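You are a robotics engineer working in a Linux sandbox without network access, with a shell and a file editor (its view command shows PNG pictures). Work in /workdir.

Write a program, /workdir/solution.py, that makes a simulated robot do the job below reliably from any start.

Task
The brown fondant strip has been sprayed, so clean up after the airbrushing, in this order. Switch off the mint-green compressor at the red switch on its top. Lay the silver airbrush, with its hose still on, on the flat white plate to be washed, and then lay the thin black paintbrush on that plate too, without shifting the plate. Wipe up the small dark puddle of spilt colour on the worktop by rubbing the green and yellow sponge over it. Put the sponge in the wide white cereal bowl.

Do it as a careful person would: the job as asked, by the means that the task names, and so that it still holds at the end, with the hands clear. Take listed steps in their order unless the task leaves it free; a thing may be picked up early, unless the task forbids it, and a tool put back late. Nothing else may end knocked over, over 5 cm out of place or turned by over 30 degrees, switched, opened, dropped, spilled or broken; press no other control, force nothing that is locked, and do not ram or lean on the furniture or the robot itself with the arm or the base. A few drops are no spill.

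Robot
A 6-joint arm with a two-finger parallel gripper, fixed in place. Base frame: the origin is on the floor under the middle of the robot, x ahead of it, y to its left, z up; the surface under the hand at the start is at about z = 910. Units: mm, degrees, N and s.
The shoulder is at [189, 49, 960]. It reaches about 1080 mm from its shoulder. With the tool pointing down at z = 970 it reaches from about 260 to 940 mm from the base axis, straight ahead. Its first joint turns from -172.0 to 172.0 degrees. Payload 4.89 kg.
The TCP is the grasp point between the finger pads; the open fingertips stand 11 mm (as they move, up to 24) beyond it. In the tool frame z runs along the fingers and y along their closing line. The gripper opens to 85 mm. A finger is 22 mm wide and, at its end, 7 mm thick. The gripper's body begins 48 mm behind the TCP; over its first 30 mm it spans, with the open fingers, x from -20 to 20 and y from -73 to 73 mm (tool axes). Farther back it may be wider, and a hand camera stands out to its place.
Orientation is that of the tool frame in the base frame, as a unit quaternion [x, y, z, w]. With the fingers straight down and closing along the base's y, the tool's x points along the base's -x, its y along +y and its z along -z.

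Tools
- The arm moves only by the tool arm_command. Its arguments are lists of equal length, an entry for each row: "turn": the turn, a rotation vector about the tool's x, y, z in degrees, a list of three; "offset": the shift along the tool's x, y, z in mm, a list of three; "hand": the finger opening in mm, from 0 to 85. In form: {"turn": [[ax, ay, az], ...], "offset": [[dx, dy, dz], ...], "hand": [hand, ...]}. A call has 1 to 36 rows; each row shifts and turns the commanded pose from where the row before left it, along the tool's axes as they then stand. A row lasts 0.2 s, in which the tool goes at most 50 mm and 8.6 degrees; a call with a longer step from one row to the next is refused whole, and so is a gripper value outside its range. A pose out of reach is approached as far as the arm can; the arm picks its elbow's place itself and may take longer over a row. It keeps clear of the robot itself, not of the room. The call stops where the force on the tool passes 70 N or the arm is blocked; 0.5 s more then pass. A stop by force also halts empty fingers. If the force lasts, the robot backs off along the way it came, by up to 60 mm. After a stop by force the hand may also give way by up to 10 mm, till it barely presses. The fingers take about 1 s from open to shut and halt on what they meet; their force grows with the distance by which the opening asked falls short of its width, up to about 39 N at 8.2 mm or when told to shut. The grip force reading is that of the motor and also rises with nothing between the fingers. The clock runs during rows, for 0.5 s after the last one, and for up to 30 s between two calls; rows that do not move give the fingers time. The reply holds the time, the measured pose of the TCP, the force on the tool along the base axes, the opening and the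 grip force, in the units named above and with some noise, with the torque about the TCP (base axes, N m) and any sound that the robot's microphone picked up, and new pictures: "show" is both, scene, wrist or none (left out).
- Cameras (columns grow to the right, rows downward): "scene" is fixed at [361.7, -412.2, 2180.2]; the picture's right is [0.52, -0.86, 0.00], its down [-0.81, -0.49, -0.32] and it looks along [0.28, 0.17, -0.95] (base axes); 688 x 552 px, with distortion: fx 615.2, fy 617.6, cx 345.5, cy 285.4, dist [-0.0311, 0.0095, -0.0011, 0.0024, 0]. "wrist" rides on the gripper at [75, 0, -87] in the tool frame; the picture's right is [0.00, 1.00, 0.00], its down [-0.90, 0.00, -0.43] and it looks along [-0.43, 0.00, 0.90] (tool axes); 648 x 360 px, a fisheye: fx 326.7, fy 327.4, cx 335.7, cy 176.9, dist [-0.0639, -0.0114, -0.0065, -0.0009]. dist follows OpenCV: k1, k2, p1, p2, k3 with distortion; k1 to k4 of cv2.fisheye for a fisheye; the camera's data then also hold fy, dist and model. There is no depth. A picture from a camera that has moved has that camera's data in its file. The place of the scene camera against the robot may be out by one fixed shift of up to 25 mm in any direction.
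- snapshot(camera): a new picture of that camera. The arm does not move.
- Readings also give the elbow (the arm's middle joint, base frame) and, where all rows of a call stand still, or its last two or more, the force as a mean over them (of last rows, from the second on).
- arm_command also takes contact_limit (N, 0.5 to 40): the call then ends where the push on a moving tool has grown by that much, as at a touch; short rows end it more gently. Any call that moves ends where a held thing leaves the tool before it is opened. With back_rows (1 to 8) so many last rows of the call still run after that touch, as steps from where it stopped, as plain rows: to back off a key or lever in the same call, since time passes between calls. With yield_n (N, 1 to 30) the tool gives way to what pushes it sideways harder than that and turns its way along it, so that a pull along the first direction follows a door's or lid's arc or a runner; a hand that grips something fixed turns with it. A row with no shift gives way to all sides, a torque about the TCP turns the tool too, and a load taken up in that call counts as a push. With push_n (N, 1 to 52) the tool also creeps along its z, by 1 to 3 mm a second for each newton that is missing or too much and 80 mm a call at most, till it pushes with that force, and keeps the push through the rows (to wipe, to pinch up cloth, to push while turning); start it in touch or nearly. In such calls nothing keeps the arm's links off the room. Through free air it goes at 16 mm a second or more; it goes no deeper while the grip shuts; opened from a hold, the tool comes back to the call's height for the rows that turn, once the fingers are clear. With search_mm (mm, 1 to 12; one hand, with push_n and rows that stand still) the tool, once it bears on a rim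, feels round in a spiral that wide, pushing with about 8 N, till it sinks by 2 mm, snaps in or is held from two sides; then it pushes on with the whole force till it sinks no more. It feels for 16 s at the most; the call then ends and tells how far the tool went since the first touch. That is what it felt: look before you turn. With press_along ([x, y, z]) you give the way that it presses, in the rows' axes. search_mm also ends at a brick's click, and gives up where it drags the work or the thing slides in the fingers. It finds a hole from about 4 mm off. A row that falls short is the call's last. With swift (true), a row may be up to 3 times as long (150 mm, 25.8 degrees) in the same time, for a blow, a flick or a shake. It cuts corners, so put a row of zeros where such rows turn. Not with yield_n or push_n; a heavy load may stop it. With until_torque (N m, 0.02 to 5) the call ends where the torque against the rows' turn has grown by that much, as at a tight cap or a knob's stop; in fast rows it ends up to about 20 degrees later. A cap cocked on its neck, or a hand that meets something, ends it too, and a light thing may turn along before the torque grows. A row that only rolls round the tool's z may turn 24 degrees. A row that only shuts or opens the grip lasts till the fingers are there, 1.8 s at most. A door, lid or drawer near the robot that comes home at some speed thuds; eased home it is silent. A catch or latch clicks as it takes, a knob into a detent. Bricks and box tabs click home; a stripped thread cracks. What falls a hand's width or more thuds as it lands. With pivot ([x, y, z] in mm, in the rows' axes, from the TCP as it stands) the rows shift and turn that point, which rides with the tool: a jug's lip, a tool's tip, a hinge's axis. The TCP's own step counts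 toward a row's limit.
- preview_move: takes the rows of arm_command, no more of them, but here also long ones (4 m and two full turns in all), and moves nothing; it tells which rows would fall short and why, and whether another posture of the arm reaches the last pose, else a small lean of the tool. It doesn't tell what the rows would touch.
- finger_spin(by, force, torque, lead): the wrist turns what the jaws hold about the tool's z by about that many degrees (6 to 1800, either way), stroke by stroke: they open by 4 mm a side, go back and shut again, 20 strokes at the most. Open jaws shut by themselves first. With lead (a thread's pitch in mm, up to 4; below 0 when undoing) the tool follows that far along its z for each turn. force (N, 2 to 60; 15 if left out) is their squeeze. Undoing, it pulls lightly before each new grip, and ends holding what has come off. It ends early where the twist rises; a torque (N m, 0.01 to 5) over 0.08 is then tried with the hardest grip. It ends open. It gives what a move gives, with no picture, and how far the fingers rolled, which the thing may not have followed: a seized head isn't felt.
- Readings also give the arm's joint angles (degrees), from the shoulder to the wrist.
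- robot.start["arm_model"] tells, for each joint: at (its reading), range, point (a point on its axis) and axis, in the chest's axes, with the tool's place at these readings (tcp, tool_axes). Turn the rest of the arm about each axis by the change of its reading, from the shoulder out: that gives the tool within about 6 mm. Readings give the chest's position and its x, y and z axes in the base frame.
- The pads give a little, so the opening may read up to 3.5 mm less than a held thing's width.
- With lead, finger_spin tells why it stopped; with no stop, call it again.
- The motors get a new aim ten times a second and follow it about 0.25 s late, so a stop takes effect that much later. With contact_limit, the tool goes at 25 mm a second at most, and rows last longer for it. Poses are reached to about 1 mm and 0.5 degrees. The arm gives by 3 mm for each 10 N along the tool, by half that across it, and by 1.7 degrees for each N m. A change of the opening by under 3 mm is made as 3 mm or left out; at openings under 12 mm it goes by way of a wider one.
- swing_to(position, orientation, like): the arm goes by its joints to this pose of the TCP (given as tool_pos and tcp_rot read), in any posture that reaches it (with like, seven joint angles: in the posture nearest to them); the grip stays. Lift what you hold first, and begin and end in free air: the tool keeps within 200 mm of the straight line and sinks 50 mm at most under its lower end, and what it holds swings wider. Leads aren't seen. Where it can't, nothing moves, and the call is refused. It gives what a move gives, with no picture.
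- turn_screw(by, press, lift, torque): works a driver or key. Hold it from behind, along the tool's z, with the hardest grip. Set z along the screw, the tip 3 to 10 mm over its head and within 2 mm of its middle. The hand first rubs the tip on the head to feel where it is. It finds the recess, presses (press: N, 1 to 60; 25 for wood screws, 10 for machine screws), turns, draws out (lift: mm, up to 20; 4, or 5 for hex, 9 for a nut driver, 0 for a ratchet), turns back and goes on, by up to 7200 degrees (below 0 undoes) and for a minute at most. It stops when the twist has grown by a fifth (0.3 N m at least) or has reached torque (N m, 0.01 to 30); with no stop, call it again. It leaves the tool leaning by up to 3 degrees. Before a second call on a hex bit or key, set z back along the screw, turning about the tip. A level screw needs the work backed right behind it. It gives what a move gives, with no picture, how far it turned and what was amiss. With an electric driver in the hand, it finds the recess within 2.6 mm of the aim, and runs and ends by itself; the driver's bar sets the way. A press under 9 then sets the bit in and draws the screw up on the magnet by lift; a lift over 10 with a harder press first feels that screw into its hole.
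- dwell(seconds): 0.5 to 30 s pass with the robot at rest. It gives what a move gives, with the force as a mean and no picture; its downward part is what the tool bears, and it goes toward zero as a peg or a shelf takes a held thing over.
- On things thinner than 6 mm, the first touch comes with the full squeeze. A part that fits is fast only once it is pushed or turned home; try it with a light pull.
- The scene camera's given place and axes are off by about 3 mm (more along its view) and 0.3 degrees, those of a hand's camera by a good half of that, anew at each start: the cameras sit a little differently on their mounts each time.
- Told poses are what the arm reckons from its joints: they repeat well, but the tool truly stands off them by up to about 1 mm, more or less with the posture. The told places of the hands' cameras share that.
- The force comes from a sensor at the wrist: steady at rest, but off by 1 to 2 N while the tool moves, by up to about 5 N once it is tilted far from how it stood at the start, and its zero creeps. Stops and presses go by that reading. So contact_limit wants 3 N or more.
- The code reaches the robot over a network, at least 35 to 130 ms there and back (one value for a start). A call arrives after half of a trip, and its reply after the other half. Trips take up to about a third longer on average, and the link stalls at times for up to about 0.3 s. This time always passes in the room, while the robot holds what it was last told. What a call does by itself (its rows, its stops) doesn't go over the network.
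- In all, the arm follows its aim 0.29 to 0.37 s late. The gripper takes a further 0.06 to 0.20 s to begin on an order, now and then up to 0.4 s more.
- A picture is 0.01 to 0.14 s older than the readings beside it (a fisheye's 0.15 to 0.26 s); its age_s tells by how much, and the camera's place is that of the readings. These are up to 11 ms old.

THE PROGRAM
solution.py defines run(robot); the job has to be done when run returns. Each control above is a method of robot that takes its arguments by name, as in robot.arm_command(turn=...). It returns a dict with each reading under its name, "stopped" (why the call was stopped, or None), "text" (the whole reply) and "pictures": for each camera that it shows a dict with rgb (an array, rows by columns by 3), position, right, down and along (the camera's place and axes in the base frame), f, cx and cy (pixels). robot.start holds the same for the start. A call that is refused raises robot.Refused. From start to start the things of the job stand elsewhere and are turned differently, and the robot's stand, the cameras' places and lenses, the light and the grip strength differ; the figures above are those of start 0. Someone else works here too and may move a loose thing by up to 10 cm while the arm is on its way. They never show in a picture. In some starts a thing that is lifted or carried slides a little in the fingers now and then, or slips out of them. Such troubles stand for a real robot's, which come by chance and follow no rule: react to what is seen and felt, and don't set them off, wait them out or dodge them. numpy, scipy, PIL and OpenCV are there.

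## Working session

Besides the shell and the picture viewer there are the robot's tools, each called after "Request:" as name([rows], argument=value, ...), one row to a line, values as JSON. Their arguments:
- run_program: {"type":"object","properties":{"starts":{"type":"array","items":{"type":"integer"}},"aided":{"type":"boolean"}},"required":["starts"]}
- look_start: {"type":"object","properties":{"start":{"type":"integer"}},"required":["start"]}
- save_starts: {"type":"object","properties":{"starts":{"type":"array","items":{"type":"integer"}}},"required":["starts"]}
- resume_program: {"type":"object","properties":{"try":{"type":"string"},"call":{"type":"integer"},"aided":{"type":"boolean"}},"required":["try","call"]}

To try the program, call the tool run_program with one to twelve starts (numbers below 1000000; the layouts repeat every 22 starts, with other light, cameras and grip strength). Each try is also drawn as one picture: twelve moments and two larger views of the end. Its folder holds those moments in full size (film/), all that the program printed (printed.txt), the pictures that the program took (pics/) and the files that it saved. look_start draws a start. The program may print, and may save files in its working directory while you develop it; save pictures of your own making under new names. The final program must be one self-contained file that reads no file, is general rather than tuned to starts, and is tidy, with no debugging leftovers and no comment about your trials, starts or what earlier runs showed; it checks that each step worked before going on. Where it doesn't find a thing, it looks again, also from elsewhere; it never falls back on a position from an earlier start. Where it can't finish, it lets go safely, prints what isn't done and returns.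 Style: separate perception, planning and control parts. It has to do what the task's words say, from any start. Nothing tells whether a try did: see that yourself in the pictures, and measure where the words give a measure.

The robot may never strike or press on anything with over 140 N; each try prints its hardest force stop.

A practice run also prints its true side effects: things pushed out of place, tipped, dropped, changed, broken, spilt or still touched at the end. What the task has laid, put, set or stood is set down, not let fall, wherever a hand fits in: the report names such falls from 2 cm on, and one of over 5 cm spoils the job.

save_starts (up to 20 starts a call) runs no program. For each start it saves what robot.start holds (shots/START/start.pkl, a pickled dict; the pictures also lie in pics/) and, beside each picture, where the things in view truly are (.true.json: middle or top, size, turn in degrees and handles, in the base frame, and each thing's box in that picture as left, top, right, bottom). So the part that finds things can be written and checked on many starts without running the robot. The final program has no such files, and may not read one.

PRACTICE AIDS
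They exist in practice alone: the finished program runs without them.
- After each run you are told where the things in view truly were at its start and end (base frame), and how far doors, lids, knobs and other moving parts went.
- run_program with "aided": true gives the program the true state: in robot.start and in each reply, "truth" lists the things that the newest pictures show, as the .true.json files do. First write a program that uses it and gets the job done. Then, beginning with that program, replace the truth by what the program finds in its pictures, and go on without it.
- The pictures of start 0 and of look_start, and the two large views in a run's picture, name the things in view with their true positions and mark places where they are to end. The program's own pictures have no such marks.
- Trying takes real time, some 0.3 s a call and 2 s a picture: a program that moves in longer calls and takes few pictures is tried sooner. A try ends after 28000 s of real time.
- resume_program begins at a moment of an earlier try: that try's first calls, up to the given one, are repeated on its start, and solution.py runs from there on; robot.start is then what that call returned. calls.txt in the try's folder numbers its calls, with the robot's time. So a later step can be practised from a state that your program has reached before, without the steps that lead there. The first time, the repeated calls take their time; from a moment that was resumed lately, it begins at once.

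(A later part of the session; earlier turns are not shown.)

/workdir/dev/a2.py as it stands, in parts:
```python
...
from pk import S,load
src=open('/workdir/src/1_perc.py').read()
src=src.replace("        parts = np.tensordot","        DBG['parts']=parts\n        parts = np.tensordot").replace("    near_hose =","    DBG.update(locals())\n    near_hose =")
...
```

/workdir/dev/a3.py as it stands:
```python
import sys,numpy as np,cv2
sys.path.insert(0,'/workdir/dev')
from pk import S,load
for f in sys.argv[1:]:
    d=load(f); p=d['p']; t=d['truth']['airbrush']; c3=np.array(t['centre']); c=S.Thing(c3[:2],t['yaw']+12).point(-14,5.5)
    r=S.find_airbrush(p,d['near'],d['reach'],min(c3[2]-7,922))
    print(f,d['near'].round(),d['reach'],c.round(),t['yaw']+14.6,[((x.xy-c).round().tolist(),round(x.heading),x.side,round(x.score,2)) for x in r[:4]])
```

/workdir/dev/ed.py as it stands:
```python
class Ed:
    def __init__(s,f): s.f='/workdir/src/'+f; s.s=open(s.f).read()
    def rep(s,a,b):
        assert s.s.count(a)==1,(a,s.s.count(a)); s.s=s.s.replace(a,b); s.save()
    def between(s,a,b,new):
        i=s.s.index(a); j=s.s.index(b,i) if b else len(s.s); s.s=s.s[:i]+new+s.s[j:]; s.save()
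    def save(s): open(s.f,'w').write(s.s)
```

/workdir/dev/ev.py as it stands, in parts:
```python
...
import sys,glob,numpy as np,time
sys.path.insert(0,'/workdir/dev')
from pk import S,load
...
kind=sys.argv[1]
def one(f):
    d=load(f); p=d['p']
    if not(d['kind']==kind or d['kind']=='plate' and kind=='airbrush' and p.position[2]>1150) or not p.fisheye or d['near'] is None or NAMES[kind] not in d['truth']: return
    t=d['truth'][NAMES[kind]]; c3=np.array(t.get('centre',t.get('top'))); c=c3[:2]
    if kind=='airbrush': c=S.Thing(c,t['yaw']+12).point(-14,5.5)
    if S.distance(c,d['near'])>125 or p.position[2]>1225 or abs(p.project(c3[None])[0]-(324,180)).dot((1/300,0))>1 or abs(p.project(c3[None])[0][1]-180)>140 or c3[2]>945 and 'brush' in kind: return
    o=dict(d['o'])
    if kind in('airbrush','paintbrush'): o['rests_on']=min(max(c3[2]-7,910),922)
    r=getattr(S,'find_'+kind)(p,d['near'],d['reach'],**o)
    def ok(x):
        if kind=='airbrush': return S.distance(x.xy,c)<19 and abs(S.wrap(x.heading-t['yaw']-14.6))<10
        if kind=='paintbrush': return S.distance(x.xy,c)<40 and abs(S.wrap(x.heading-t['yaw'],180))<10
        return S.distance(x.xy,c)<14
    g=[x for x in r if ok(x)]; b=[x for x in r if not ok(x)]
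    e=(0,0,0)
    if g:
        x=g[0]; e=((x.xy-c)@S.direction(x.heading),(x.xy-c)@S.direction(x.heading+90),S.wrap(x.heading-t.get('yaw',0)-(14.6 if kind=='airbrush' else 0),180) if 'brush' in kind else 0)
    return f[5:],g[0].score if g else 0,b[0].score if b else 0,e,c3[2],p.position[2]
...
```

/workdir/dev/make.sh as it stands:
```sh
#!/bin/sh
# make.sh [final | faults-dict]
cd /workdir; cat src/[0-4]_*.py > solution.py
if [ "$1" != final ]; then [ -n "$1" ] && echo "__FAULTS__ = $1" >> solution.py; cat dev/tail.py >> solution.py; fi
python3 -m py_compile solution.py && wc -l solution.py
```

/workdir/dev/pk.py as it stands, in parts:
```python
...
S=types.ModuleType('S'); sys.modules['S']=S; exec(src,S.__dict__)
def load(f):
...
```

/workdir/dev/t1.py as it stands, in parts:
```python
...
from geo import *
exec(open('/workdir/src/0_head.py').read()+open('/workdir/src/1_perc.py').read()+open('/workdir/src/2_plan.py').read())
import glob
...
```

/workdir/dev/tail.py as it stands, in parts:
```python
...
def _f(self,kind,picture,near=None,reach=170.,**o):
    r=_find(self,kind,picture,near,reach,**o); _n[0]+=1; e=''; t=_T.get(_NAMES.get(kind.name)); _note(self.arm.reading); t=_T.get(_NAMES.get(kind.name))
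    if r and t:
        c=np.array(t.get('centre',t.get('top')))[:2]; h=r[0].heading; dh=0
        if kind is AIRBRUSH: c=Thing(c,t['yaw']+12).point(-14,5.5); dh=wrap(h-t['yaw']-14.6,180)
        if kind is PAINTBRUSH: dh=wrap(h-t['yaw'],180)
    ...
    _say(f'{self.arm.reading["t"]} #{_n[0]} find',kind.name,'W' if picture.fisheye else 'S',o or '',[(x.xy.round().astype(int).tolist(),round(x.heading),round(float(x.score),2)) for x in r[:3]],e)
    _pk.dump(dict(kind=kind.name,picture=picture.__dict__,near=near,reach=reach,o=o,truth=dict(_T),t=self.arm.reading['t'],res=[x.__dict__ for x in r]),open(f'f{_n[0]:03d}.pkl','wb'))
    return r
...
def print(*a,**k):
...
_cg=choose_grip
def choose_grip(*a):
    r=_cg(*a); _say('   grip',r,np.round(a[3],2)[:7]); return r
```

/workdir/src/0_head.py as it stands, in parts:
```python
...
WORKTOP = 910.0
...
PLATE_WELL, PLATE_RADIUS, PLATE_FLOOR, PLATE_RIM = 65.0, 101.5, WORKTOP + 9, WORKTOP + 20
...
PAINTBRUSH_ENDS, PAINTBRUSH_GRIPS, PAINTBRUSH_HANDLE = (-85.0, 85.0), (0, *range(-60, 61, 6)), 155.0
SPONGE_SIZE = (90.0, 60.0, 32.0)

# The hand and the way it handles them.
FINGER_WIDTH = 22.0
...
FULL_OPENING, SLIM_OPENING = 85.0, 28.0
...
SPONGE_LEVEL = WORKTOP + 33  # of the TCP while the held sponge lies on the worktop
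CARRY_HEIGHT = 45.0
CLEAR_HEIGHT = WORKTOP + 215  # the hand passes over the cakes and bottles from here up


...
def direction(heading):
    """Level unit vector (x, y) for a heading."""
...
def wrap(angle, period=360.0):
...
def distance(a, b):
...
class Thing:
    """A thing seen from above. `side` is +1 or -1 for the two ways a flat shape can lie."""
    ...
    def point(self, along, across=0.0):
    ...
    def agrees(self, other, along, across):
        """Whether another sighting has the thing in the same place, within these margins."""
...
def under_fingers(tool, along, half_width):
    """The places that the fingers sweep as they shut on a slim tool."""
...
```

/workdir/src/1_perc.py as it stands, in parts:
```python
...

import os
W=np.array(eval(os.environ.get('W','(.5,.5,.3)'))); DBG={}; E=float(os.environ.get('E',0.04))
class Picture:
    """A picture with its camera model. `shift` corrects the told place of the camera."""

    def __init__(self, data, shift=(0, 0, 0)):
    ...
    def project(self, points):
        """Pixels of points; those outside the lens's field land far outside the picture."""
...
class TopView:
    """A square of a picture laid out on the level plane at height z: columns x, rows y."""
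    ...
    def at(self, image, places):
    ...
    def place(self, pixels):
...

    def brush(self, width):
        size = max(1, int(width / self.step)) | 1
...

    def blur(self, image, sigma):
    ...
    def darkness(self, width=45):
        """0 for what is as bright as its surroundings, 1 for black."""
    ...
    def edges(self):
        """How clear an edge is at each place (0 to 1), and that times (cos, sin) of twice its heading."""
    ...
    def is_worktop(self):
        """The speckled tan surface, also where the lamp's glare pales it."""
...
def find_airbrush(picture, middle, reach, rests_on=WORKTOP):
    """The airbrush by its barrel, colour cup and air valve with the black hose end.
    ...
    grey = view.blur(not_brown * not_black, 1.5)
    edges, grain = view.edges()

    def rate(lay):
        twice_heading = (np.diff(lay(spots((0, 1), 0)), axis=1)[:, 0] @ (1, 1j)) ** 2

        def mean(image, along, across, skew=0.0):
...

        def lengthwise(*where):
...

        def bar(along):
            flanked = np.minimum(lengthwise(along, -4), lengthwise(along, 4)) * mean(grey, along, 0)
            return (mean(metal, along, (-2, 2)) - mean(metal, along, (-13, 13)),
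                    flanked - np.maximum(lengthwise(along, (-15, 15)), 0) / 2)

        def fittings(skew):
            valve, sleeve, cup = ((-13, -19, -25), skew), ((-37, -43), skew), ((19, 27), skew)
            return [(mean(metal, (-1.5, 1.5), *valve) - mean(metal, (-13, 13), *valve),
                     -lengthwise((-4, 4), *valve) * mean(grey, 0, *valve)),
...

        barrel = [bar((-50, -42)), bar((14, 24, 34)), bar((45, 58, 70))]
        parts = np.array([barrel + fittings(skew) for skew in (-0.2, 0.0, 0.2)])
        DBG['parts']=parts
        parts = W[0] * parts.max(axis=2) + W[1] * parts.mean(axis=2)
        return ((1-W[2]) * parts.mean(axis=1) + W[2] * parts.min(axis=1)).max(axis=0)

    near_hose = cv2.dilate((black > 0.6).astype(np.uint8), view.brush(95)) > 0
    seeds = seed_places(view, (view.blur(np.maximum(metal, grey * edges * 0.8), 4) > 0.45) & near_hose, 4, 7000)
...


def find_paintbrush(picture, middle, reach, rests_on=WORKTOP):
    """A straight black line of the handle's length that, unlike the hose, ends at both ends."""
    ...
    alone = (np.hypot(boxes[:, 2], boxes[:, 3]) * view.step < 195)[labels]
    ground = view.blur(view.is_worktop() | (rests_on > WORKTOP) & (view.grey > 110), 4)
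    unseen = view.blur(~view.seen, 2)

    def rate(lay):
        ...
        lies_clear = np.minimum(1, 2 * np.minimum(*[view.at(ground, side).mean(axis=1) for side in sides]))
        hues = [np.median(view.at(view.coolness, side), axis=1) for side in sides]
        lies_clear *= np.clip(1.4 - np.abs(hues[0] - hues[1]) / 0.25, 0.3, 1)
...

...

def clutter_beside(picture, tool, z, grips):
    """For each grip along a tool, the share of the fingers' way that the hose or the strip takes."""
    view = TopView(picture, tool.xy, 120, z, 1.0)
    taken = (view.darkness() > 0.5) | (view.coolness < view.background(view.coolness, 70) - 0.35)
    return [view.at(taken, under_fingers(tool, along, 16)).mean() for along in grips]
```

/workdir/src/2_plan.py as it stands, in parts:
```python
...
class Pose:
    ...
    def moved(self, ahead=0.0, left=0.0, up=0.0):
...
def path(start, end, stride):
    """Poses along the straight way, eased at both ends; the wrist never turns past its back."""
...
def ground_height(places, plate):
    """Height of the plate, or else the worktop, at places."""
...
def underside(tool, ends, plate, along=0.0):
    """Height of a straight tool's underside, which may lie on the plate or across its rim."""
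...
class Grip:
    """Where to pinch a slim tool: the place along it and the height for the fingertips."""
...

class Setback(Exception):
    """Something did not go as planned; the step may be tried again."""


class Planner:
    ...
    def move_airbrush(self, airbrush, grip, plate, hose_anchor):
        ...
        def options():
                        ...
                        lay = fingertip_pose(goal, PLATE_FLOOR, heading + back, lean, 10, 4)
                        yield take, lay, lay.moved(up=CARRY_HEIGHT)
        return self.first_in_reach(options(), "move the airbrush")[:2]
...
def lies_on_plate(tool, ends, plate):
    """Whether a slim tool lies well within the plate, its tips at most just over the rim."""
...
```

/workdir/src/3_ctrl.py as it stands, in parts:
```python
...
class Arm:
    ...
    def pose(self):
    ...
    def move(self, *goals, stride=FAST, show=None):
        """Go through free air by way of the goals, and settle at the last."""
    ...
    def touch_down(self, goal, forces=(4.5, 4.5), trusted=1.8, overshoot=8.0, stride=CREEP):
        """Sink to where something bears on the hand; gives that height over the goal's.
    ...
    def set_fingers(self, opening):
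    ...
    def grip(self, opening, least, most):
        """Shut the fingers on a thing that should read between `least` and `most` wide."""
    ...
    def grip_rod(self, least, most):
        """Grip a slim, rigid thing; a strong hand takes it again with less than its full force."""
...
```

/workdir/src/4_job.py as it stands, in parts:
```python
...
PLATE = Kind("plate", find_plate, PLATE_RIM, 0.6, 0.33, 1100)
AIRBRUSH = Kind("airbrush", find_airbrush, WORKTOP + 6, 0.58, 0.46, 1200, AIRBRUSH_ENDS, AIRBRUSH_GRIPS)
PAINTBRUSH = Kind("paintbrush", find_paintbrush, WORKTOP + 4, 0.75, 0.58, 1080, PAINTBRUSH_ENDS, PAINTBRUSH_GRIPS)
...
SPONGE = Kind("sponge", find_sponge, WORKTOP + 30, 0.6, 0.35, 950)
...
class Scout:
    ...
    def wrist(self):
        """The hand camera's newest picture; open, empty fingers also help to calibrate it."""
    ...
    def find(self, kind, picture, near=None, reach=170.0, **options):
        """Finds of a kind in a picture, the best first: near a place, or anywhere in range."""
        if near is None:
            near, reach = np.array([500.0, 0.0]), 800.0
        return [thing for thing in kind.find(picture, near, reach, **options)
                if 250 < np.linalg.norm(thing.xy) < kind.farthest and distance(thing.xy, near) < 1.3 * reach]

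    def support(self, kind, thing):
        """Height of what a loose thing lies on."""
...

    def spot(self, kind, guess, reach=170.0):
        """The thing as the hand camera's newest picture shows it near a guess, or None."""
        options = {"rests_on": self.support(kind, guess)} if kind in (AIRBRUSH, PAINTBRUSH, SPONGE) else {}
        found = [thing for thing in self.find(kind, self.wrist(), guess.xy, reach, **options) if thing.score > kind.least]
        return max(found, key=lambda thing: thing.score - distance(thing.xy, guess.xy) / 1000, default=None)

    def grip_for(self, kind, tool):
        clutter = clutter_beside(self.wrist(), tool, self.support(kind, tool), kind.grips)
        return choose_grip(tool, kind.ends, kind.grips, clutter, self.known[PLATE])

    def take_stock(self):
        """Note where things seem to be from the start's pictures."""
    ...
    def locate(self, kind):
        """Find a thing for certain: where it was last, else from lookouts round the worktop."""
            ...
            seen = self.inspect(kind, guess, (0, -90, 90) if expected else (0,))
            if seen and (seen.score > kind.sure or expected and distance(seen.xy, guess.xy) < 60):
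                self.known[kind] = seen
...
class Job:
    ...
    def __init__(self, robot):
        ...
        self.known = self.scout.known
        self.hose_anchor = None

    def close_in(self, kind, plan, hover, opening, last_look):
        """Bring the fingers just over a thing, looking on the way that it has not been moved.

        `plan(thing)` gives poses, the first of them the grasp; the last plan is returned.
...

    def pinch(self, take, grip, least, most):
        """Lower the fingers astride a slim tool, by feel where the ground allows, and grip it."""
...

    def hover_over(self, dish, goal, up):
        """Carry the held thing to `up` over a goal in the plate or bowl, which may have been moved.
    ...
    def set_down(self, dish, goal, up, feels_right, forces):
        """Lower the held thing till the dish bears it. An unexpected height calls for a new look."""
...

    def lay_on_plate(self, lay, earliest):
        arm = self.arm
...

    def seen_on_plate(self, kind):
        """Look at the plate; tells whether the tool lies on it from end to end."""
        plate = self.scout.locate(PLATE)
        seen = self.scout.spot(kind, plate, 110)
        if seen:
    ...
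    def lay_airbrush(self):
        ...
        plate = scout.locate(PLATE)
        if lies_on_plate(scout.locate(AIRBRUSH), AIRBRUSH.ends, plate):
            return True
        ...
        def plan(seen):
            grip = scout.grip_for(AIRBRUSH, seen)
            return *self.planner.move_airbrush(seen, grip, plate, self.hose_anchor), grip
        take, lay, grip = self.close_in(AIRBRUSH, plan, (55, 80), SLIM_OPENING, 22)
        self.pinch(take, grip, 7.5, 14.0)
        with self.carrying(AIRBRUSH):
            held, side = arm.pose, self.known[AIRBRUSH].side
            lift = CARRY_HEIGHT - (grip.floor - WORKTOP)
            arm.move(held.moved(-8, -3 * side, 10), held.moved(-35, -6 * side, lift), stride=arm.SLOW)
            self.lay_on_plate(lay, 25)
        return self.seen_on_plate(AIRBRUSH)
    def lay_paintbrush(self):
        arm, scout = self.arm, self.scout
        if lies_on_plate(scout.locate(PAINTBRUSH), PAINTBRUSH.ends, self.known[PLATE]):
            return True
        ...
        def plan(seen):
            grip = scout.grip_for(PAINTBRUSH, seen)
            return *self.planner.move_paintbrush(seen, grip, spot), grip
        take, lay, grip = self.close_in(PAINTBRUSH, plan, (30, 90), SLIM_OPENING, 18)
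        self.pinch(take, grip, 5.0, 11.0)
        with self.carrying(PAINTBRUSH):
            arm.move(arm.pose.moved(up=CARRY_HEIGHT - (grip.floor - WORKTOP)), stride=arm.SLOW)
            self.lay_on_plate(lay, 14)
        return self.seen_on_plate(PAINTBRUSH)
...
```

Request:
resume_program(try="014_start13", call=15, aided=true)

```text
start 13: the program ran to its end; ended at 60 s after 7 calls; force stops 0; side effects: airbrush is still touched; sponge was laid on the spill, not wiped over it; picture: runs/015_start13/film.png
truly, at the start (base frame, mm): compressor switch middle [783.0, 704.0, 996.0], turned to 24.0 degrees (shut 0.0, open 24.0); airbrush middle [1070.0, 119.0, 916.0], turned -36.0 degrees; side plate middle [889.0, 272.0, 921.0], turned 22.0 degrees; fine paintbrush middle [868.0, -290.0, 914.0], turned -157.0 degrees; sponge middle [549.0, 206.0, 926.0]; small bowl top [234.0, 371.0, 918.0], turned 64.0 degrees
truly, at the end (base frame, mm): compressor switch middle [782.0, 703.0, 996.0], turned to -0.0 degrees (shut 0.0, open 24.0); airbrush middle [964.0, 188.0, 952.0], turned -11.0 degrees; side plate middle [858.0, 298.0, 920.0], turned 19.0 degrees; fine paintbrush middle [868.0, -290.0, 914.0], turned -157.0 degrees; sponge middle [549.0, 206.0, 926.0]; small bowl top [234.0, 371.0, 918.0], turned 64.0 degrees; airbrush trigger middle [952.0, 212.0, 947.0], slid to -0.0 (shut 0.0, open 4.0); fondant strip middle [976.0, 178.0, 912.0], its own corners [[897.0, 498.0, 912.0], [1034.0, -147.0, 912.0], [1056.0, -142.0, 912.0], [919.0, 503.0, 912.0]], 100% lying open; brown colour bottle middle [1141.0, 130.0, 967.0], turned -86.0 degrees; brown colour cap middle [1141.0, 130.0, 1019.0], turned -86.0 degrees; brown colour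 flip lid middle [1162.0, 132.0, 1043.0], turned to 104.0 degrees (shut 0.0, open 165.0); air hose middle [750.0, 264.0, 917.0]; airbrush stand middle [1174.0, 354.0, 982.0], turned -45.0 degrees; jar lid middle [1245.0, 95.0, 973.0], turned -45.0 degrees; small jar middle [1245.0, 95.0, 943.0], turned -45.0 degrees; shaker lid middle [1205.0, -1.0, 993.0], turned -37.0 degrees
truly, parts that move: compressor switch turns from 0 (shut) to 24 (open) degrees: 24 at the start, -0 to 24 on the way, -0 at the end; pressure dial turns from 0 (shut) to 180 (open) degrees: 90 at the start, 90 to 90 on the way, 90 at the end; red colour flip lid turns from 0 (shut) to 165 (open) degrees: -0 at the start, -0 to -0 on the way, -0 at the end; blue colour flip lid turns from 0 (shut) to 165 (open) degrees: -0 at the start, -0 to -0 on the way, -0 at the end; brown colour flip lid turns from 0 (shut) to 165 (open) degrees: 104 at the start, 104 to 104 on the way, 104 at the end; airbrush trigger slides from 0 (shut) to 4 (open) mm: -0 at the start, -0 to -0 on the way, -0 at the end
lifted [1043.8, 134.2, 980.9] 10.3 [2.9, 1.3, -2.9] [('airbrush', [1037.0, 126.0, 956.0], -36.0, 85, [147.0, 20.0, 64.0], [920.0, 992.0]), ('side plate', [889.0, 272.0, 921.0], 22.0, 1, [200.0, 197.0, 20.0], [909.0, 932.0])]
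step [1037.9, 138.4, 980.9] 10.3 [3.2, 1.2, -2.9] [('airbrush', [1031.0, 131.0, 954.0], -36.0, 83, [147.0, 20.0, 64.0], [910.0, 998.0]), ('side plate', [889.0, 272.0, 921.0], 22.0, 1, [200.0, 197.0, 20.0], [909.0, 932.0])]
step [1024.1, 150.6, 981.1] 10.3 [2.3, 0.8, -2.7] [('airbrush', [1018.0, 142.0, 955.0], -32.0, 85, [147.0, 20.0, 64.0], [911.0, 999.0]), ('side plate', [889.0, 272.0, 921.0], 22.0, 1, [200.0, 197.0, 20.0], [909.0, 932.0])]
step [1004.2, 166.3, 981.0] 10.3 [2.2, 1.7, -2.6] [('airbrush', [999.0, 157.0, 954.0], -25.0, 82, [147.0, 20.0, 64.0], [905.0, 1002.0]), ('side plate', [889.0, 272.0, 921.0], 22.0, 1, [200.0, 197.0, 20.0], [909.0, 932.0])]
step [984.1, 181.7, 981.2] 10.3 [3.2, 0.8, -1.7] [('airbrush', [982.0, 172.0, 953.0], -18.0, 80, [147.0, 20.0, 64.0], [901.0, 1004.0]), ('side plate', [874.0, 281.0, 920.0], 23.0, 0, [200.0, 197.0, 20.0], [910.0, 930.0])]
step [970.7, 193.5, 980.1] 10.3 [3.4, 0.6, -1.4] [('airbrush', [969.0, 184.0, 952.0], -14.0, 80, [147.0, 20.0, 64.0], [901.0, 1002.0]), ('side plate', [861.0, 294.0, 920.0], 20.0, 0, [200.0, 197.0, 20.0], [910.0, 930.0])]
step [966.0, 198.1, 980.3] 10.3 [3.9, 0.5, -0.8] [('airbrush', [964.0, 188.0, 952.0], -11.0, 80, [147.0, 20.0, 64.0], [901.0, 1003.0]), ('side plate', [858.0, 298.0, 920.0], 19.0, 0, [200.0, 197.0, 20.0], [910.0, 930.0])]
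```

```bash
cd /workdir; ls runs/015_start13/pics; python3 dev/sheet.py view/a.png 3 0.9 $(ls runs/015_start13/pics/*_wrist.png | sed -n '2p;3p;5p;6p;8p') runs/014_start11/pics/013_wrist.png
```

```text
024_scene.json
024_scene.png
024_wrist.json
024_wrist.png
025_wrist.json
025_wrist.png
026_wrist.json
026_wrist.png
027_wrist.json
027_wrist.png
028_wrist.json
028_wrist.png
029_wrist.json
029_wrist.png
031_wrist.json
031_wrist.png
```

View /workdir/view/a.png

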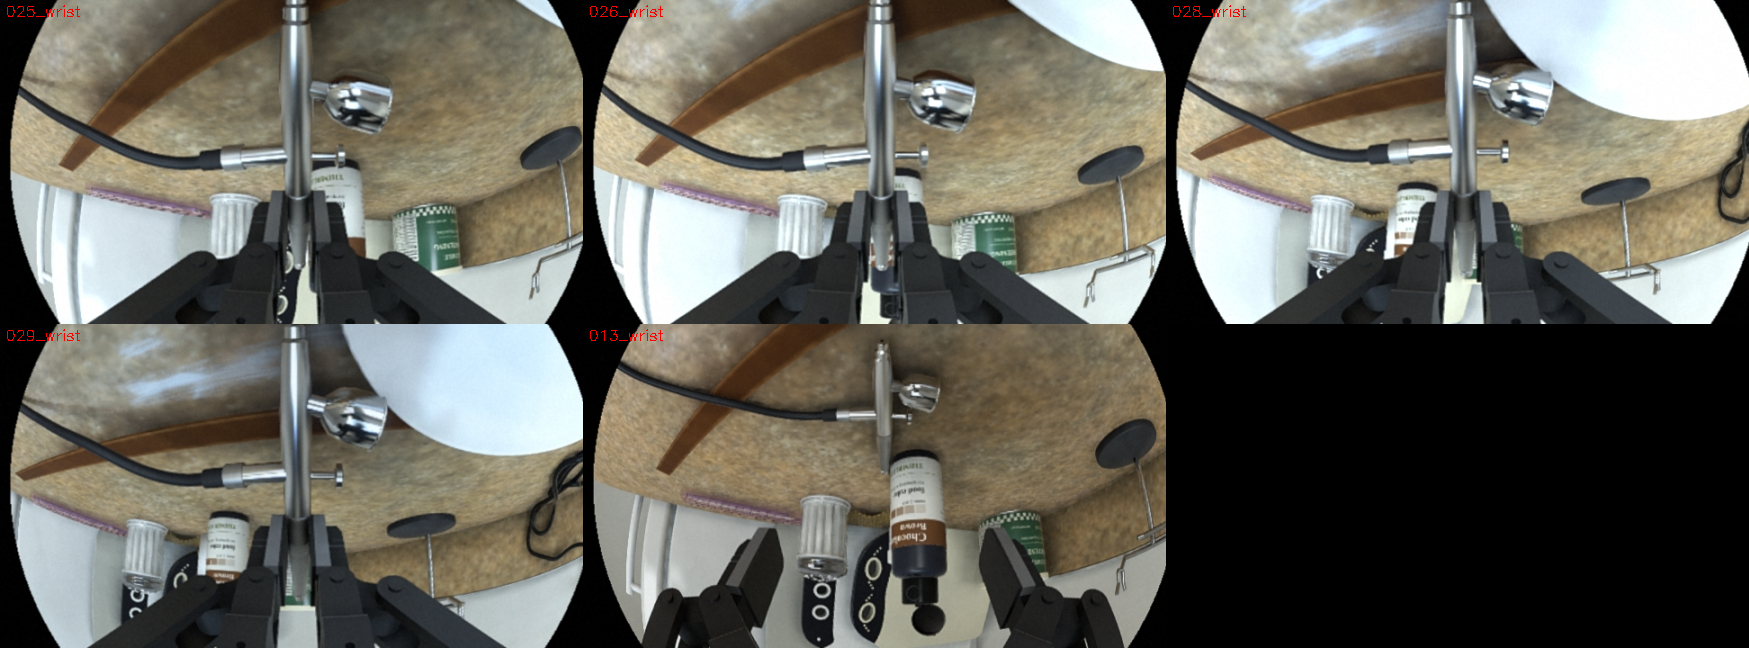

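```bash
cd /workdir; python3 - <<'E'
import sys; sys.path.insert(0,'dev')
from ed import Ed
e=Ed('0_head.py')
e.rep('''SPONGE_SIZE = (90.0, 60.0, 32.0)
''','''SPONGE_SIZE = (90.0, 60.0, 32.0)
STRIP_TOP = WORKTOP + 4
''')
e.rep('''CARRY_HEIGHT = 45.0
''','''CARRY_HEIGHT = 45.0
AIRBRUSH_CARRY_HEIGHT = 72.0  # its nozzle clears the plate's rim even if it sags in the fingers
''')
e=Ed('1_perc.py')
e.between('def clutter_beside',None,'''def clutter_beside(picture, tool, z, grips):
    """For each grip along a tool, the shares of the fingers' way that the hose and the strip take."""
    view = TopView(picture, tool.xy, 120, z, 1.0)
    strip = view.coolness < -0.78
    hose = (view.darkness() > 0.55) & (view.coolness > -0.35)
    return [[view.at(mask, under_fingers(tool, along, 16)).mean() for mask in (hose, strip)] for along in grips]
''')
e.rep('def find_paintbrush(picture, middle, reach, rests_on=WORKTOP):','def find_paintbrush(picture, middle, reach, rests_on=WORKTOP, plate=None):')
e.rep('''    ground = view.blur(view.is_worktop() | (rests_on > WORKTOP) & (view.grey > 110), 4)
''','''    worktop = view.is_worktop()
    on_plate = view.within(plate.xy, PLATE_RADIUS + 8) if plate else np.zeros_like(worktop)
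    ground = view.blur(worktop | on_plate, 4)
    hue = np.where(on_plate, np.median(view.coolness), view.coolness)
''')
e.rep('hues = [np.median(view.at(view.coolness, side), axis=1) for side in sides]','hues = [np.median(view.at(hue, side), axis=1) for side in sides]')
e.rep('''    def brush(self, width):''','''    def within(self, xy, radius):
        rows, columns = np.indices(self.seen.shape)
        return np.linalg.norm(self.place(np.dstack([columns, rows])) - xy, axis=-1) < radius

    def brush(self, width):''')
e=Ed('2_plan.py')
e.between('def choose_grip','class Setback','''def choose_grip(tool, ends, grips, clutter, plate, barred):
    """The grip nearest the first at which the fingers get down beside the tool unhindered.

    `barred` are places where they have come down on something before.
    """
    options = []
    for along, (hose, strip) in zip(grips, clutter):
        ground = ground_height(under_fingers(tool, along, FINGER_WIDTH / 2 + 3), plate)
        level = underside(tool, ends, plate, along)
        floor = max(ground.max(), STRIP_TOP if strip > 0.04 else WORKTOP, level - 10)
        cost = (abs(along - grips[0]) / 600 + hose + max(0.0, floor - level) / 30 + 0.03 * (np.ptp(ground) > 5)
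                + sum(max(0.0, 1 - distance(tool.point(along), place) / 40) for place in barred))
        options.append((cost, Grip(along, float(floor), bool(floor - ground.min() < 0.5))))
    return min(options, key=lambda option: option[0])[1]


''')
e.rep('yield take, lay, lay.moved(up=CARRY_HEIGHT)','yield take, lay, lay.moved(up=AIRBRUSH_CARRY_HEIGHT - 5)')
e=Ed('4_job.py')
e.rep('''            near, reach = np.array([500.0, 0.0]), 800.0
''','''            near, reach = np.array([500.0, 0.0]), 800.0
        if kind is PAINTBRUSH:
            options["plate"] = self.known.get(PLATE)
''')
e.between('    def spot(','    def take_stock','''    def spot(self, kind, guess, reach=170.0):
        """The thing as the hand camera's newest picture shows it near a guess, or None.

        A faint find counts if it lies just as the guess does.
        """
        options = {"rests_on": self.support(kind, guess)} if kind in (AIRBRUSH, PAINTBRUSH, SPONGE) else {}
        found = [thing for thing in self.find(kind, self.wrist(), guess.xy, reach, **options)
                 if thing.score > kind.least * (0.72 if kind.ends and guess.agrees(thing, 12, 7) else 1.0)]
        return max(found, key=lambda thing: thing.score - distance(thing.xy, guess.xy) / 1000, default=None)

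''')
e.rep('expected and distance(seen.xy, guess.xy) < 60','expected and distance(seen.xy, guess.xy) < 130')
e.rep('''        self.hose_anchor = None

''','''        self.hose_anchor = None
        self.barred = []  # places where the fingers came down on something
        self.to_lay_anew = {}  # tools that fell, with the tries left to set them down properly

''')
e.between('    def pinch(','    def hover_over','''    def choose_grip(self, kind, tool):
        clutter = clutter_beside(self.scout.wrist(), tool, self.scout.support(kind, tool), kind.grips)
        return choose_grip(tool, kind.ends, kind.grips, clutter, self.known[PLATE], self.barred)

    def pinch(self, kind, take, grip, least, most):
        """Lower the fingers astride a slim tool, by feel where the ground allows, and grip it."""
        arm = self.arm
        height = arm.touch_down(take) if grip.may_feel else arm.touch_down(take.moved(up=2.2), overshoot=0)
        if height > (5.0 if self.scout.support(kind, self.known[kind]) < WORKTOP + 2 else 8.0):
            self.barred.append(self.known[kind].point(grip.along))
            raise Setback("the fingers came down on something")
        if grip.may_feel or height > 1.5:
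            arm.move(arm.pose.moved(up=1.0))
        arm.grip_rod(least, most)

    @contextmanager
    def carrying(self, kind):
        """However a carry ends, the thing is next sought under the hand."""
        self.to_lay_anew[kind] = 3
        try:
            yield
            self.to_lay_anew[kind] = 0
        finally:
            self.known[kind] = replace(self.known[kind], xy=self.arm.pose.position[:2])

''')
e.between('    def lay_on_plate','    def seen_on_plate','''    def lay_on_plate(self, lay, carry_height, earliest):
        arm = self.arm
        self.set_down(PLATE, lay, carry_height - (PLATE_FLOOR - WORKTOP), (-6, earliest), (4.0, 8.0, 13.0, 18.0))
        arm.set_fingers(SLIM_OPENING - 4)
        arm.move(arm.pose.moved(up=22), stride=arm.SLOW / 2)

    def is_laid(self, kind):
        """Locate a tool; tells whether it lies on the plate already, and did not just fall there."""
        tool = self.scout.locate(kind)
        self.to_lay_anew[kind] = self.to_lay_anew.get(kind, 0) - 1
        return self.to_lay_anew[kind] < 0 and lies_on_plate(tool, kind.ends, self.known[PLATE])

''')
e.rep('if lies_on_plate(scout.locate(AIRBRUSH), AIRBRUSH.ends, plate):','if self.is_laid(AIRBRUSH):')
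e.rep('if lies_on_plate(scout.locate(PAINTBRUSH), PAINTBRUSH.ends, self.known[PLATE]):','if self.is_laid(PAINTBRUSH):')
e.rep('scout.grip_for(AIRBRUSH, seen)','self.choose_grip(AIRBRUSH, seen)')
e.rep('scout.grip_for(PAINTBRUSH, seen)','self.choose_grip(PAINTBRUSH, seen)')
e.rep('self.pinch(take, grip, 7.5, 14.0)','self.pinch(AIRBRUSH, take, grip, 7.0, 14.0)')
e.rep('self.pinch(take, grip, 5.0, 11.0)','self.pinch(PAINTBRUSH, take, grip, 5.0, 11.0)')
e.rep('lift = CARRY_HEIGHT - (grip.floor - WORKTOP)','lift = AIRBRUSH_CARRY_HEIGHT - (grip.floor - WORKTOP)')
e.rep('self.lay_on_plate(lay, 25)','self.lay_on_plate(lay, AIRBRUSH_CARRY_HEIGHT, 25)')
e.rep('self.lay_on_plate(lay, 14)','self.lay_on_plate(lay, CARRY_HEIGHT, 14)')
s=open('dev/ev.py').read().replace("    r=getattr","    if kind=='paintbrush': o['plate']=S.Thing(np.array(d['truth']['side plate']['centre'][:2]))\n    r=getattr").replace("p.position[2]>1225 or abs(p.project(c3[None])[0]-(324,180)).dot((1/300,0))>1 or abs(p.project(c3[None])[0][1]-180)>140","p.position[2]>1225 or abs(p.project(c3[None])[0]-(324,180)).dot((1/300,0))>1 or abs(p.project(c3[None])[0][1]-180)>150")
open('dev/ev.py','w').write(s)
s=open('dev/tail.py').read().replace("o=o,truth","o={k:v for k,v in o.items() if k!='plate'},truth").replace("np.round(a[3],2)[:7]","np.round(a[3],2)[:6].T.tolist()")
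open('dev/tail.py','w').write(s)
E
sed -i 's/^    def grip_for.*//' src/4_job.py; python3 dev/ev.py paintbrush 14 '014*' '013*' '007*'; python3 dev/ev.py airbrush 16 '014*'
```

```text
110 true pct [0.51 0.7  0.87 0.96 1.06] false max [0.28 0.58 0.73] err mean/sd [-1.   0.2  0.7] [9.9 1.3 1.8]
014_start13/f025.pkl 0.68 0.73 [12.7 -1.   0.8] 914.0 1113
014_start14/f035.pkl 0.74 0.68 [15.6 -0.5  4.8] 932.0 1205
014_start14/f044.pkl 0.75 0.68 [15.  -0.4  4.5] 932.0 1205
014_start16/f039.pkl 0.51 0.39 [-10.4   0.9   4. ] 929.0 1212
014_start16/f062.pkl 0.51 0.31 [-6.5  1.3  4. ] 929.0 1212
014_start16/f026.pkl 0.58 0.35 [-10.5   1.    4.2] 929.0 1213
014_start16/f059.pkl 0.72 0.47 [-7.2  0.8  4. ] 929.0 1212
007_start1/f022.pkl 0.87 0.58 [ 3.5  1.5 -1.2] 914.0 1111
014_start14/f032.pkl 0.76 0.46 [-14.7   2.    7.8] 932.0 1205
007_start3/f027.pkl 1.02 0.72 [ 2.1  2.4 -0.5] 914.0 1214
007_start2/f017.pkl 0.99 0.68 [-3.  -1.8 -0.2] 914.0 1213
007_start3/f028.pkl 1.02 0.71 [1.6 2.5 0.2] 914.0 1214
014_start13/f026.pkl 1.03 0.70 [-2.1  1.   0.5] 914.0 1111
013_start9/f021.pkl 1.05 0.71 [0.4 1.2 0.8] 927.0 1212
83 true pct [0.33 0.37 0.48 0.54 0.82] false max [0.4  0.46 0.48] err mean/sd [5.7 2.3 0.1] [2.2 1.4 2.1]
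014_start11/f016.pkl 0.37 0.48 [1.1 0.  3.7] 935.0 1030
014_start11/f018.pkl 0.38 0.48 [0.7 0.3 3.7] 935.0 1030
014_start12/f030.pkl 0.40 0.39 [ 8.7  2.9 -0.6] 925.0 1077
014_start14/f018.pkl 0.33 0.30 [ 4.5  2.2 -0.1] 925.0 1013
014_start12/f020.pkl 0.42 0.40 [1.3 2.8 0.2] 925.0 1077
014_start12/f025.pkl 0.42 0.39 [ 0.5  2.3 -0.3] 925.0 1077
014_start14/f013.pkl 0.46 0.42 [ 8.  -1.2  3.4] 925.0 1199
014_start15/f016.pkl 0.47 0.42 [ 6.9  4.  -0.6] 924.0 1017
014_start13/f018.pkl 0.37 0.31 [4.7 2.4 0.2] 924.0 1014
014_start14/f017.pkl 0.50 0.45 [ 7.7  2.2 -0.6] 925.0 1070
014_start13/f016.pkl 0.37 0.32 [5.6 1.9 0.4] 924.0 1014
014_start14/f015.pkl 0.52 0.47 [ 7.6  1.9 -0.8] 925.0 1091
014_start14/f014.pkl 0.54 0.47 [ 5.1  3.1 -1.1] 925.0 1194
014_start16/f018.pkl 0.40 0.33 [ 7.4  2.5 -0.1] 923.0 1014
014_start16/f016.pkl 0.42 0.34 [ 7.5  2.9 -0.1] 923.0 1014
014_start15/f015.pkl 0.49 0.40 [ 6.   2.9 -0.6] 924.0 1076
```

```bash
cd /workdir; cat > dev/a2.py <<'E'
import sys,numpy as np,cv2
sys.path.insert(0,'/workdir/dev')
import pk
from pk import S,load
src=open('/workdir/src/1_perc.py').read()
src=src.replace("    near_hose =","    DBG.update(locals())\n    near_hose =")
exec(src,S.__dict__)
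ims=[]
for f in sys.argv[1:]:
    d=load(f); p=d['p']; t=d['truth']['airbrush']; c3=np.array(t['centre']); c=S.Thing(c3[:2],t['yaw']+12).point(-14,5.5)
    r=S.find_airbrush(p,c,20,min(c3[2]-7,922)); D=S.DBG; v=D['view']
    col=[np.dstack([v.blue,v.green,v.red]).clip(0,255).astype(np.uint8)]+[cv2.cvtColor((np.clip(D[k],0,1)*255).astype(np.uint8),8) for k in ('metal','grey','edges','black')]
    ok=lambda x:S.distance(x.xy,c)<19 and abs(S.wrap(x.heading-t['yaw']-14.6))<10
    print(f)
    for th,colr in (([x for x in r if ok(x)][:1],(0,0,255)),([x for x in r if not ok(x)][:1],(255,255,0))):
      for th in th:
        g=np.r_[th.xy,th.heading][None]; ahead=S.direction(g[:,2]).T[:,None]; left=th.side*S.direction(g[:,2]+90).T[:,None]
        D['rate'](lambda l:g[:,None,:2]+ahead*l[:,:1]+left*l[:,1:]); P=D['parts'][...,0]; k=P.mean(axis=(1,2)).argmax()
        print('  %.2f'%th.score,k,' '.join('%.1f/%.1f'%tuple(x) for x in P[k]))
        for a,b in [(0,0),(-50,0),(70,0),(2,-40),(-25,23),(0,-19)]:
            q=(th.point(a+(k-1)*.2*b,b)-v.origin)/v.step
            for im in col: cv2.circle(im,tuple(q.astype(int).tolist()),1,colr,-1)
    ims.append(np.hstack(col))
cv2.imwrite('view/a.png',cv2.resize(np.vstack(ims),None,fx=1.15,fy=1.15))
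E
python3 dev/a2.py runs/014_start11/f01{4,6}.pkl runs/014_start12/f020.pkl runs/014_start14/f01{5,8}.pkl  runs/014_start15/f015.pkl
```

```text
runs/014_start11/f014.pkl
  0.53 1 0.4/0.5 0.4/0.4 0.5/0.7 0.1/0.6 0.7/0.7 0.9/0.9
  0.32 0 0.6/0.8 0.5/-0.0 0.3/-0.0 0.4/-0.1 0.8/0.2 0.1/0.1
runs/014_start11/f016.pkl
  0.37 0 -0.0/-0.0 0.5/0.6 0.3/0.6 0.1/0.7 0.2/0.8 0.9/0.9
  0.47 2 0.5/0.1 0.1/0.5 0.3/0.4 0.3/0.5 0.4/0.6 0.9/0.9
runs/014_start12/f020.pkl
  0.42 2 -0.1/0.4 0.7/0.9 0.5/0.3 0.0/0.4 0.4/0.3 0.8/0.8
  0.40 2 0.7/0.8 0.0/0.3 0.1/0.2 0.3/0.4 0.2/0.5 0.9/0.9
runs/014_start14/f015.pkl
  0.52 2 0.1/0.5 0.5/0.5 0.4/0.5 0.8/0.9 0.7/0.6 0.4/0.4
  0.35 2 0.9/0.4 0.8/0.7 0.8/0.8 0.0/-0.1 0.8/0.2 -0.0/-0.0
runs/014_start14/f018.pkl
  0.32 1 0.0/-0.0 0.4/0.6 0.4/0.5 0.7/0.9 0.1/0.6 0.4/0.4
  0.31 0 0.3/0.7 0.4/0.3 0.0/-0.0 0.8/0.9 -0.1/0.3 0.6/0.6
runs/014_start15/f015.pkl
  0.49 2 0.4/0.2 0.6/0.7 0.5/0.5 0.5/0.7 0.3/0.3 0.9/0.9
  0.44 1 0.6/0.9 -0.0/0.4 0.0/0.4 0.5/0.6 -0.1/0.4 0.8/0.8
```

View /workdir/view/a.png

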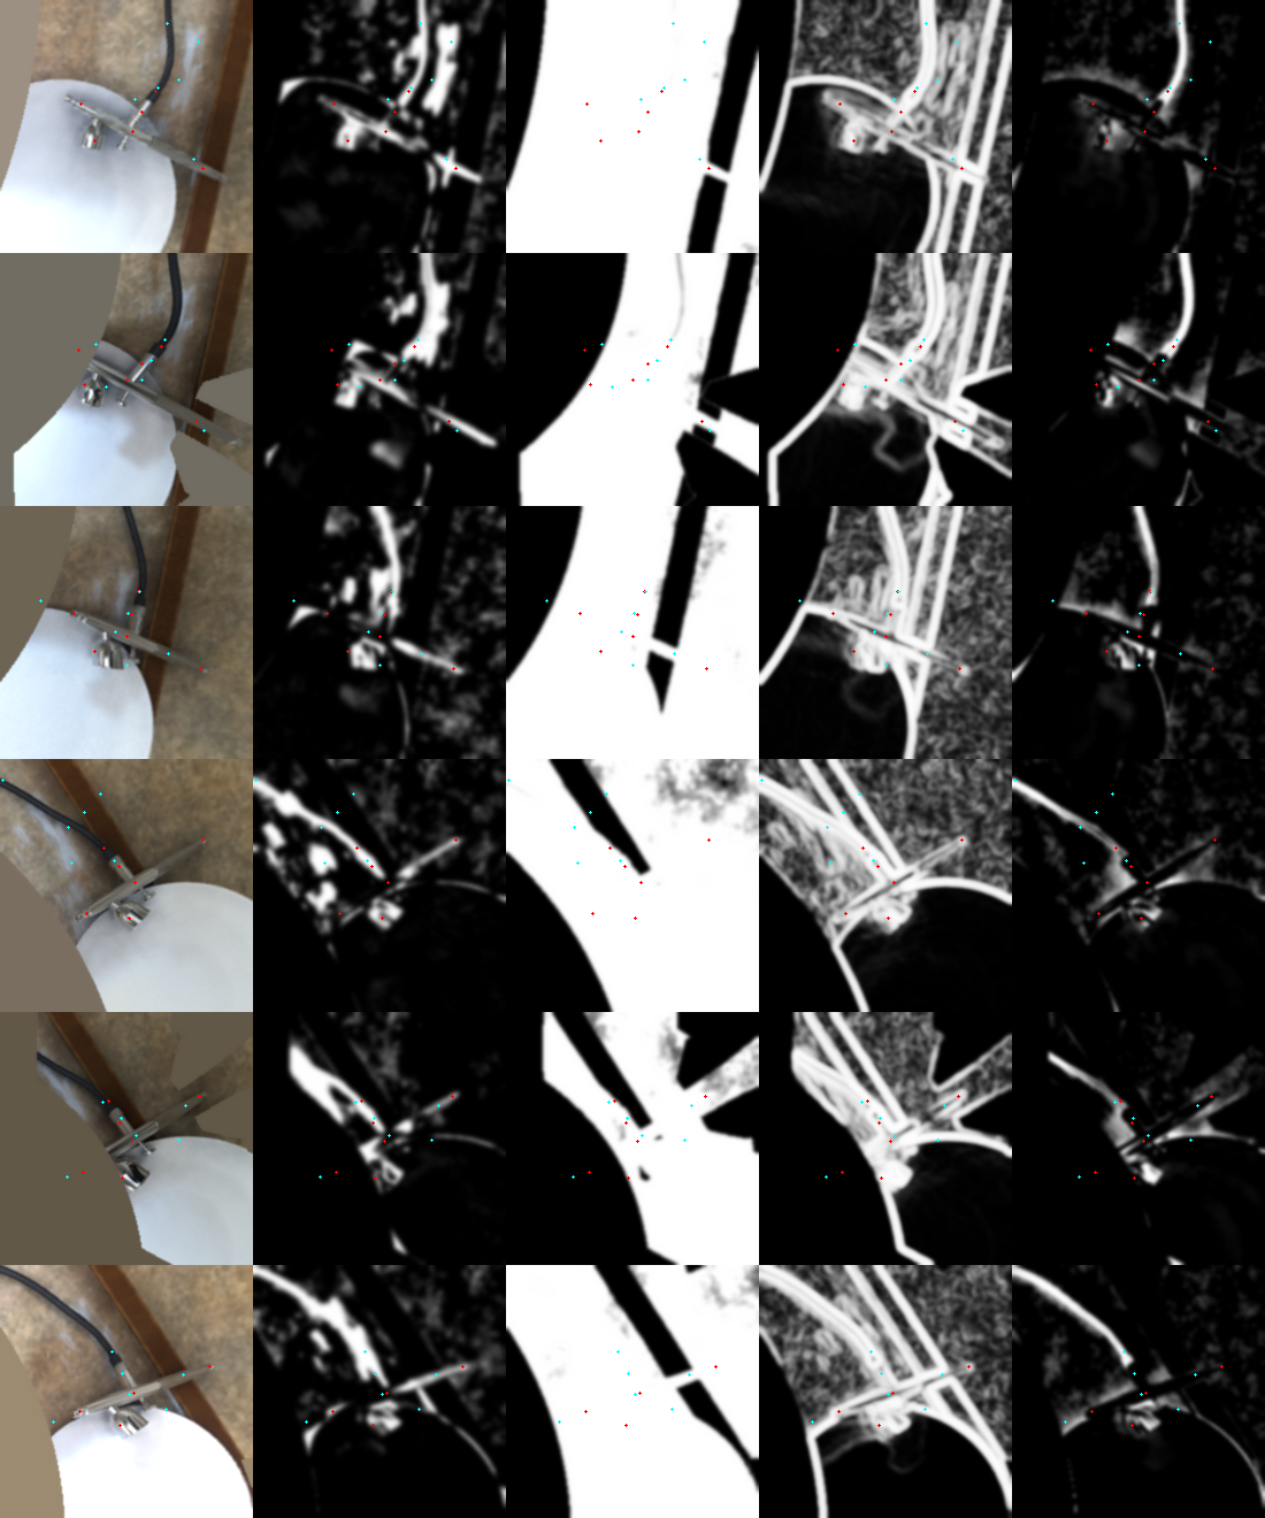

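```bash
cd /workdir; python3 - <<'E'
import sys; sys.path.insert(0,'dev')
from ed import Ed
e=Ed('1_perc.py')
e.rep('''            return (mean(metal, along, (-2, 2)) - mean(metal, along, (-13, 13)),
                    flanked - np.maximum(lengthwise(along, (-15, 15)), 0) / 2)
''','''            return np.array([mean(metal, along, (-2, 2)) - mean(metal, along, (-13, 13)),
                             flanked - np.maximum(lengthwise(along, (-15, 15)), 0) / 2])
''')
e.rep('''        barrel = [bar((-50, -42)), bar((14, 24, 34)), bar((45, 58, 70))]
''','''        nozzle = np.where(mean(seen, (-52, -44), 0) > 0.6, bar((-48, -40)), 0.4)
        barrel = [nozzle, bar((14, 24, 34)), bar((45, 56, 67))]
''')
e.rep('''    edges, grain = view.edges()
''','''    edges, grain = view.edges()
    seen = view.blur(view.seen, 1.5)
''')
e=Ed('4_job.py')
e.rep('''        return max(found, key=lambda thing: thing.score - distance(thing.xy, guess.xy) / 1000, default=None)
''','''        return max(found, default=None,
                   key=lambda thing: thing.score - distance(thing.xy, guess.xy) / 1000 + 0.08 * (thing.side == guess.side))
''')
e.rep("seen = self.scout.spot(kind, plate, 110)","seen = self.scout.spot(kind, self.known[kind], 110)")
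E
for w in "(.5,.5,.3)" "(.5,.5,.15)" "(.8,.2,.25)"; do W=$w python3 dev/ev.py airbrush 9 '014*' '011_start8'; done
```

```text
109 true pct [0.42 0.48 0.53 0.57 0.83] false max [0.4  0.45 0.51] err mean/sd [5.9 2.1 0.4] [2.  1.9 1.9]
014_start14/f013.pkl 0.49 0.50 [ 6.5 -1.1  3.4] 925.0 1199
014_start14/f017.pkl 0.52 0.49 [ 7.2  2.2 -0.6] 925.0 1070
014_start12/f030.pkl 0.42 0.39 [ 7.5  2.6 -0.6] 925.0 1077
014_start12/f020.pkl 0.44 0.40 [ 7.6  2.2 -0.1] 925.0 1077
014_start12/f025.pkl 0.45 0.40 [ 6.8  2.4 -1.1] 925.0 1077
014_start14/f015.pkl 0.53 0.48 [ 8.   1.9 -1.3] 925.0 1091
014_start15/f016.pkl 0.50 0.44 [-1.2 -3.5  7.2] 924.0 1017
014_start15/f015.pkl 0.49 0.41 [ 6.   2.9 -0.8] 924.0 1076
014_start14/f014.pkl 0.55 0.47 [ 7.6  2.5 -2.3] 925.0 1194
109 true pct [0.46 0.52 0.55 0.6  0.84] false max [0.45 0.51 0.55] err mean/sd [5.8 2.1 0.4] [1.8 1.8 1.9]
014_start14/f013.pkl 0.54 0.54 [ 6.5 -1.1  3.4] 925.0 1199
014_start14/f017.pkl 0.54 0.52 [ 7.4  2.3 -0.6] 925.0 1070
014_start12/f030.pkl 0.46 0.43 [ 7.   2.8 -0.6] 925.0 1077
014_start12/f020.pkl 0.48 0.44 [ 7.2  2.8 -0.8] 925.0 1077
014_start12/f025.pkl 0.49 0.44 [ 5.8  2.6 -1.3] 925.0 1077
014_start14/f015.pkl 0.56 0.50 [ 8.3  1.8 -1.3] 925.0 1091
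014_start15/f016.pkl 0.52 0.46 [-1.3 -3.3  6.9] 924.0 1017
011_start8/f048.pkl 0.54 0.47 [ 7.1 -1.7  4.2] 930.0 1198
014_start12/f015.pkl 0.52 0.45 [ 6.1  1.8 -0.1] 925.0 1078
109 true pct [0.47 0.53 0.57 0.61 0.85] false max [0.45 0.51 0.57] err mean/sd [5.8 2.1 0.5] [2.  1.8 1.9]
014_start14/f013.pkl 0.56 0.56 [ 6.5 -1.1  3.4] 925.0 1199
014_start14/f017.pkl 0.55 0.53 [ 6.5  2.3 -0.3] 925.0 1070
014_start14/f015.pkl 0.56 0.54 [ 8.1  1.7 -1.3] 925.0 1091
014_start12/f030.pkl 0.47 0.43 [ 8.6  2.8 -1.1] 925.0 1077
014_start12/f020.pkl 0.49 0.45 [7.4 2.3 0.2] 925.0 1077
014_start15/f016.pkl 0.52 0.48 [-1.3 -3.3  6.9] 924.0 1017
014_start15/f015.pkl 0.51 0.46 [ 5.5  2.7 -0.3] 924.0 1076
014_start12/f025.pkl 0.49 0.44 [ 6.3  2.6 -0.8] 925.0 1077
014_start14/f014.pkl 0.58 0.52 [ 2.5  5.4 -5.1] 925.0 1194
```

```bash
cd /workdir; python3 dev/a3.py runs/014_start14/f01{3,4,5,7}.pkl runs/014_start15/f016.pkl| cut -c1-230; python3 - <<'E'
import sys; sys.path.insert(0,'dev')
from ed import Ed
e=Ed('1_perc.py')
e.between('import os\n','class Picture:','')
e.rep("        DBG['parts']=parts\n","")
e.rep('''        parts = W[0] * parts.max(axis=2) + W[1] * parts.mean(axis=2)
        return ((1-W[2]) * parts.mean(axis=1) + W[2] * parts.min(axis=1)).max(axis=0)
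''','''        parts = 0.75 * parts.max(axis=2) + 0.25 * parts.min(axis=2)
        return (0.7 * parts.mean(axis=1) + 0.3 * parts.min(axis=1)).max(axis=0)
''')
e.rep('E ** 2','0.04 ** 2')
e.rep('''        def fittings(skew):
''','''        def fittings(skew):
            """Valve, cup and hose end; they look skewed when the airbrush lies rolled."""
''')
e=Ed('4_job.py')
e.rep('0.58, 0.46, 1200','0.58, 0.45, 1200')
E
```

```text
runs/014_start14/f013.pkl [ 876. -308.] 170.0 [ 831. -406.] -31.4 [([266.0, 325.0], 170, -1, 0.5), ([5.0, -4.0], -28, 1, 0.49), ([262.0, 114.0], -170, 1, 0.48), ([257.0, 323.0], 169, -1, 0.47)]
runs/014_start14/f014.pkl [ 856. -421.] 170.0 [ 831. -406.] -31.4 [([8.0, -2.0], -34, 1, 0.55), ([147.0, 152.0], 141, 1, 0.47), ([260.0, 146.0], 68, -1, 0.46), ([150.0, 139.0], 131, 1, 0.42)]
runs/014_start14/f015.pkl [ 835. -405.] 120 [ 831. -406.] -31.4 [([8.0, -3.0], -33, 1, 0.53), ([170.0, 97.0], 108, 1, 0.48), ([162.0, 143.0], 138, 1, 0.48), ([147.0, 171.0], -71, -1, 0.46)]
runs/014_start14/f017.pkl [ 841. -410.] 120 [ 831. -406.] -31.4 [([7.0, -2.0], -32, 1, 0.52), ([168.0, 97.0], 109, 1, 0.49), ([168.0, 117.0], -107, -1, 0.44), ([146.0, 172.0], -76, -1, 0.44)]
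runs/014_start15/f016.pkl [ 798. -408.] 60 [ 787. -407.] -18.4 [([-2.0, -3.0], -11, 1, 0.5), ([9.0, 2.0], -20, 1, 0.47), ([-4.0, -11.0], -114, 1, 0.44), ([11.0, -0.0], 160, -1, 0.41)]
```

```bash
cd /workdir; sh dev/make.sh "{'airbrush':[105],'paintbrush':[100],'sponge':[-1]}"
```

```text
1484 solution.py
```

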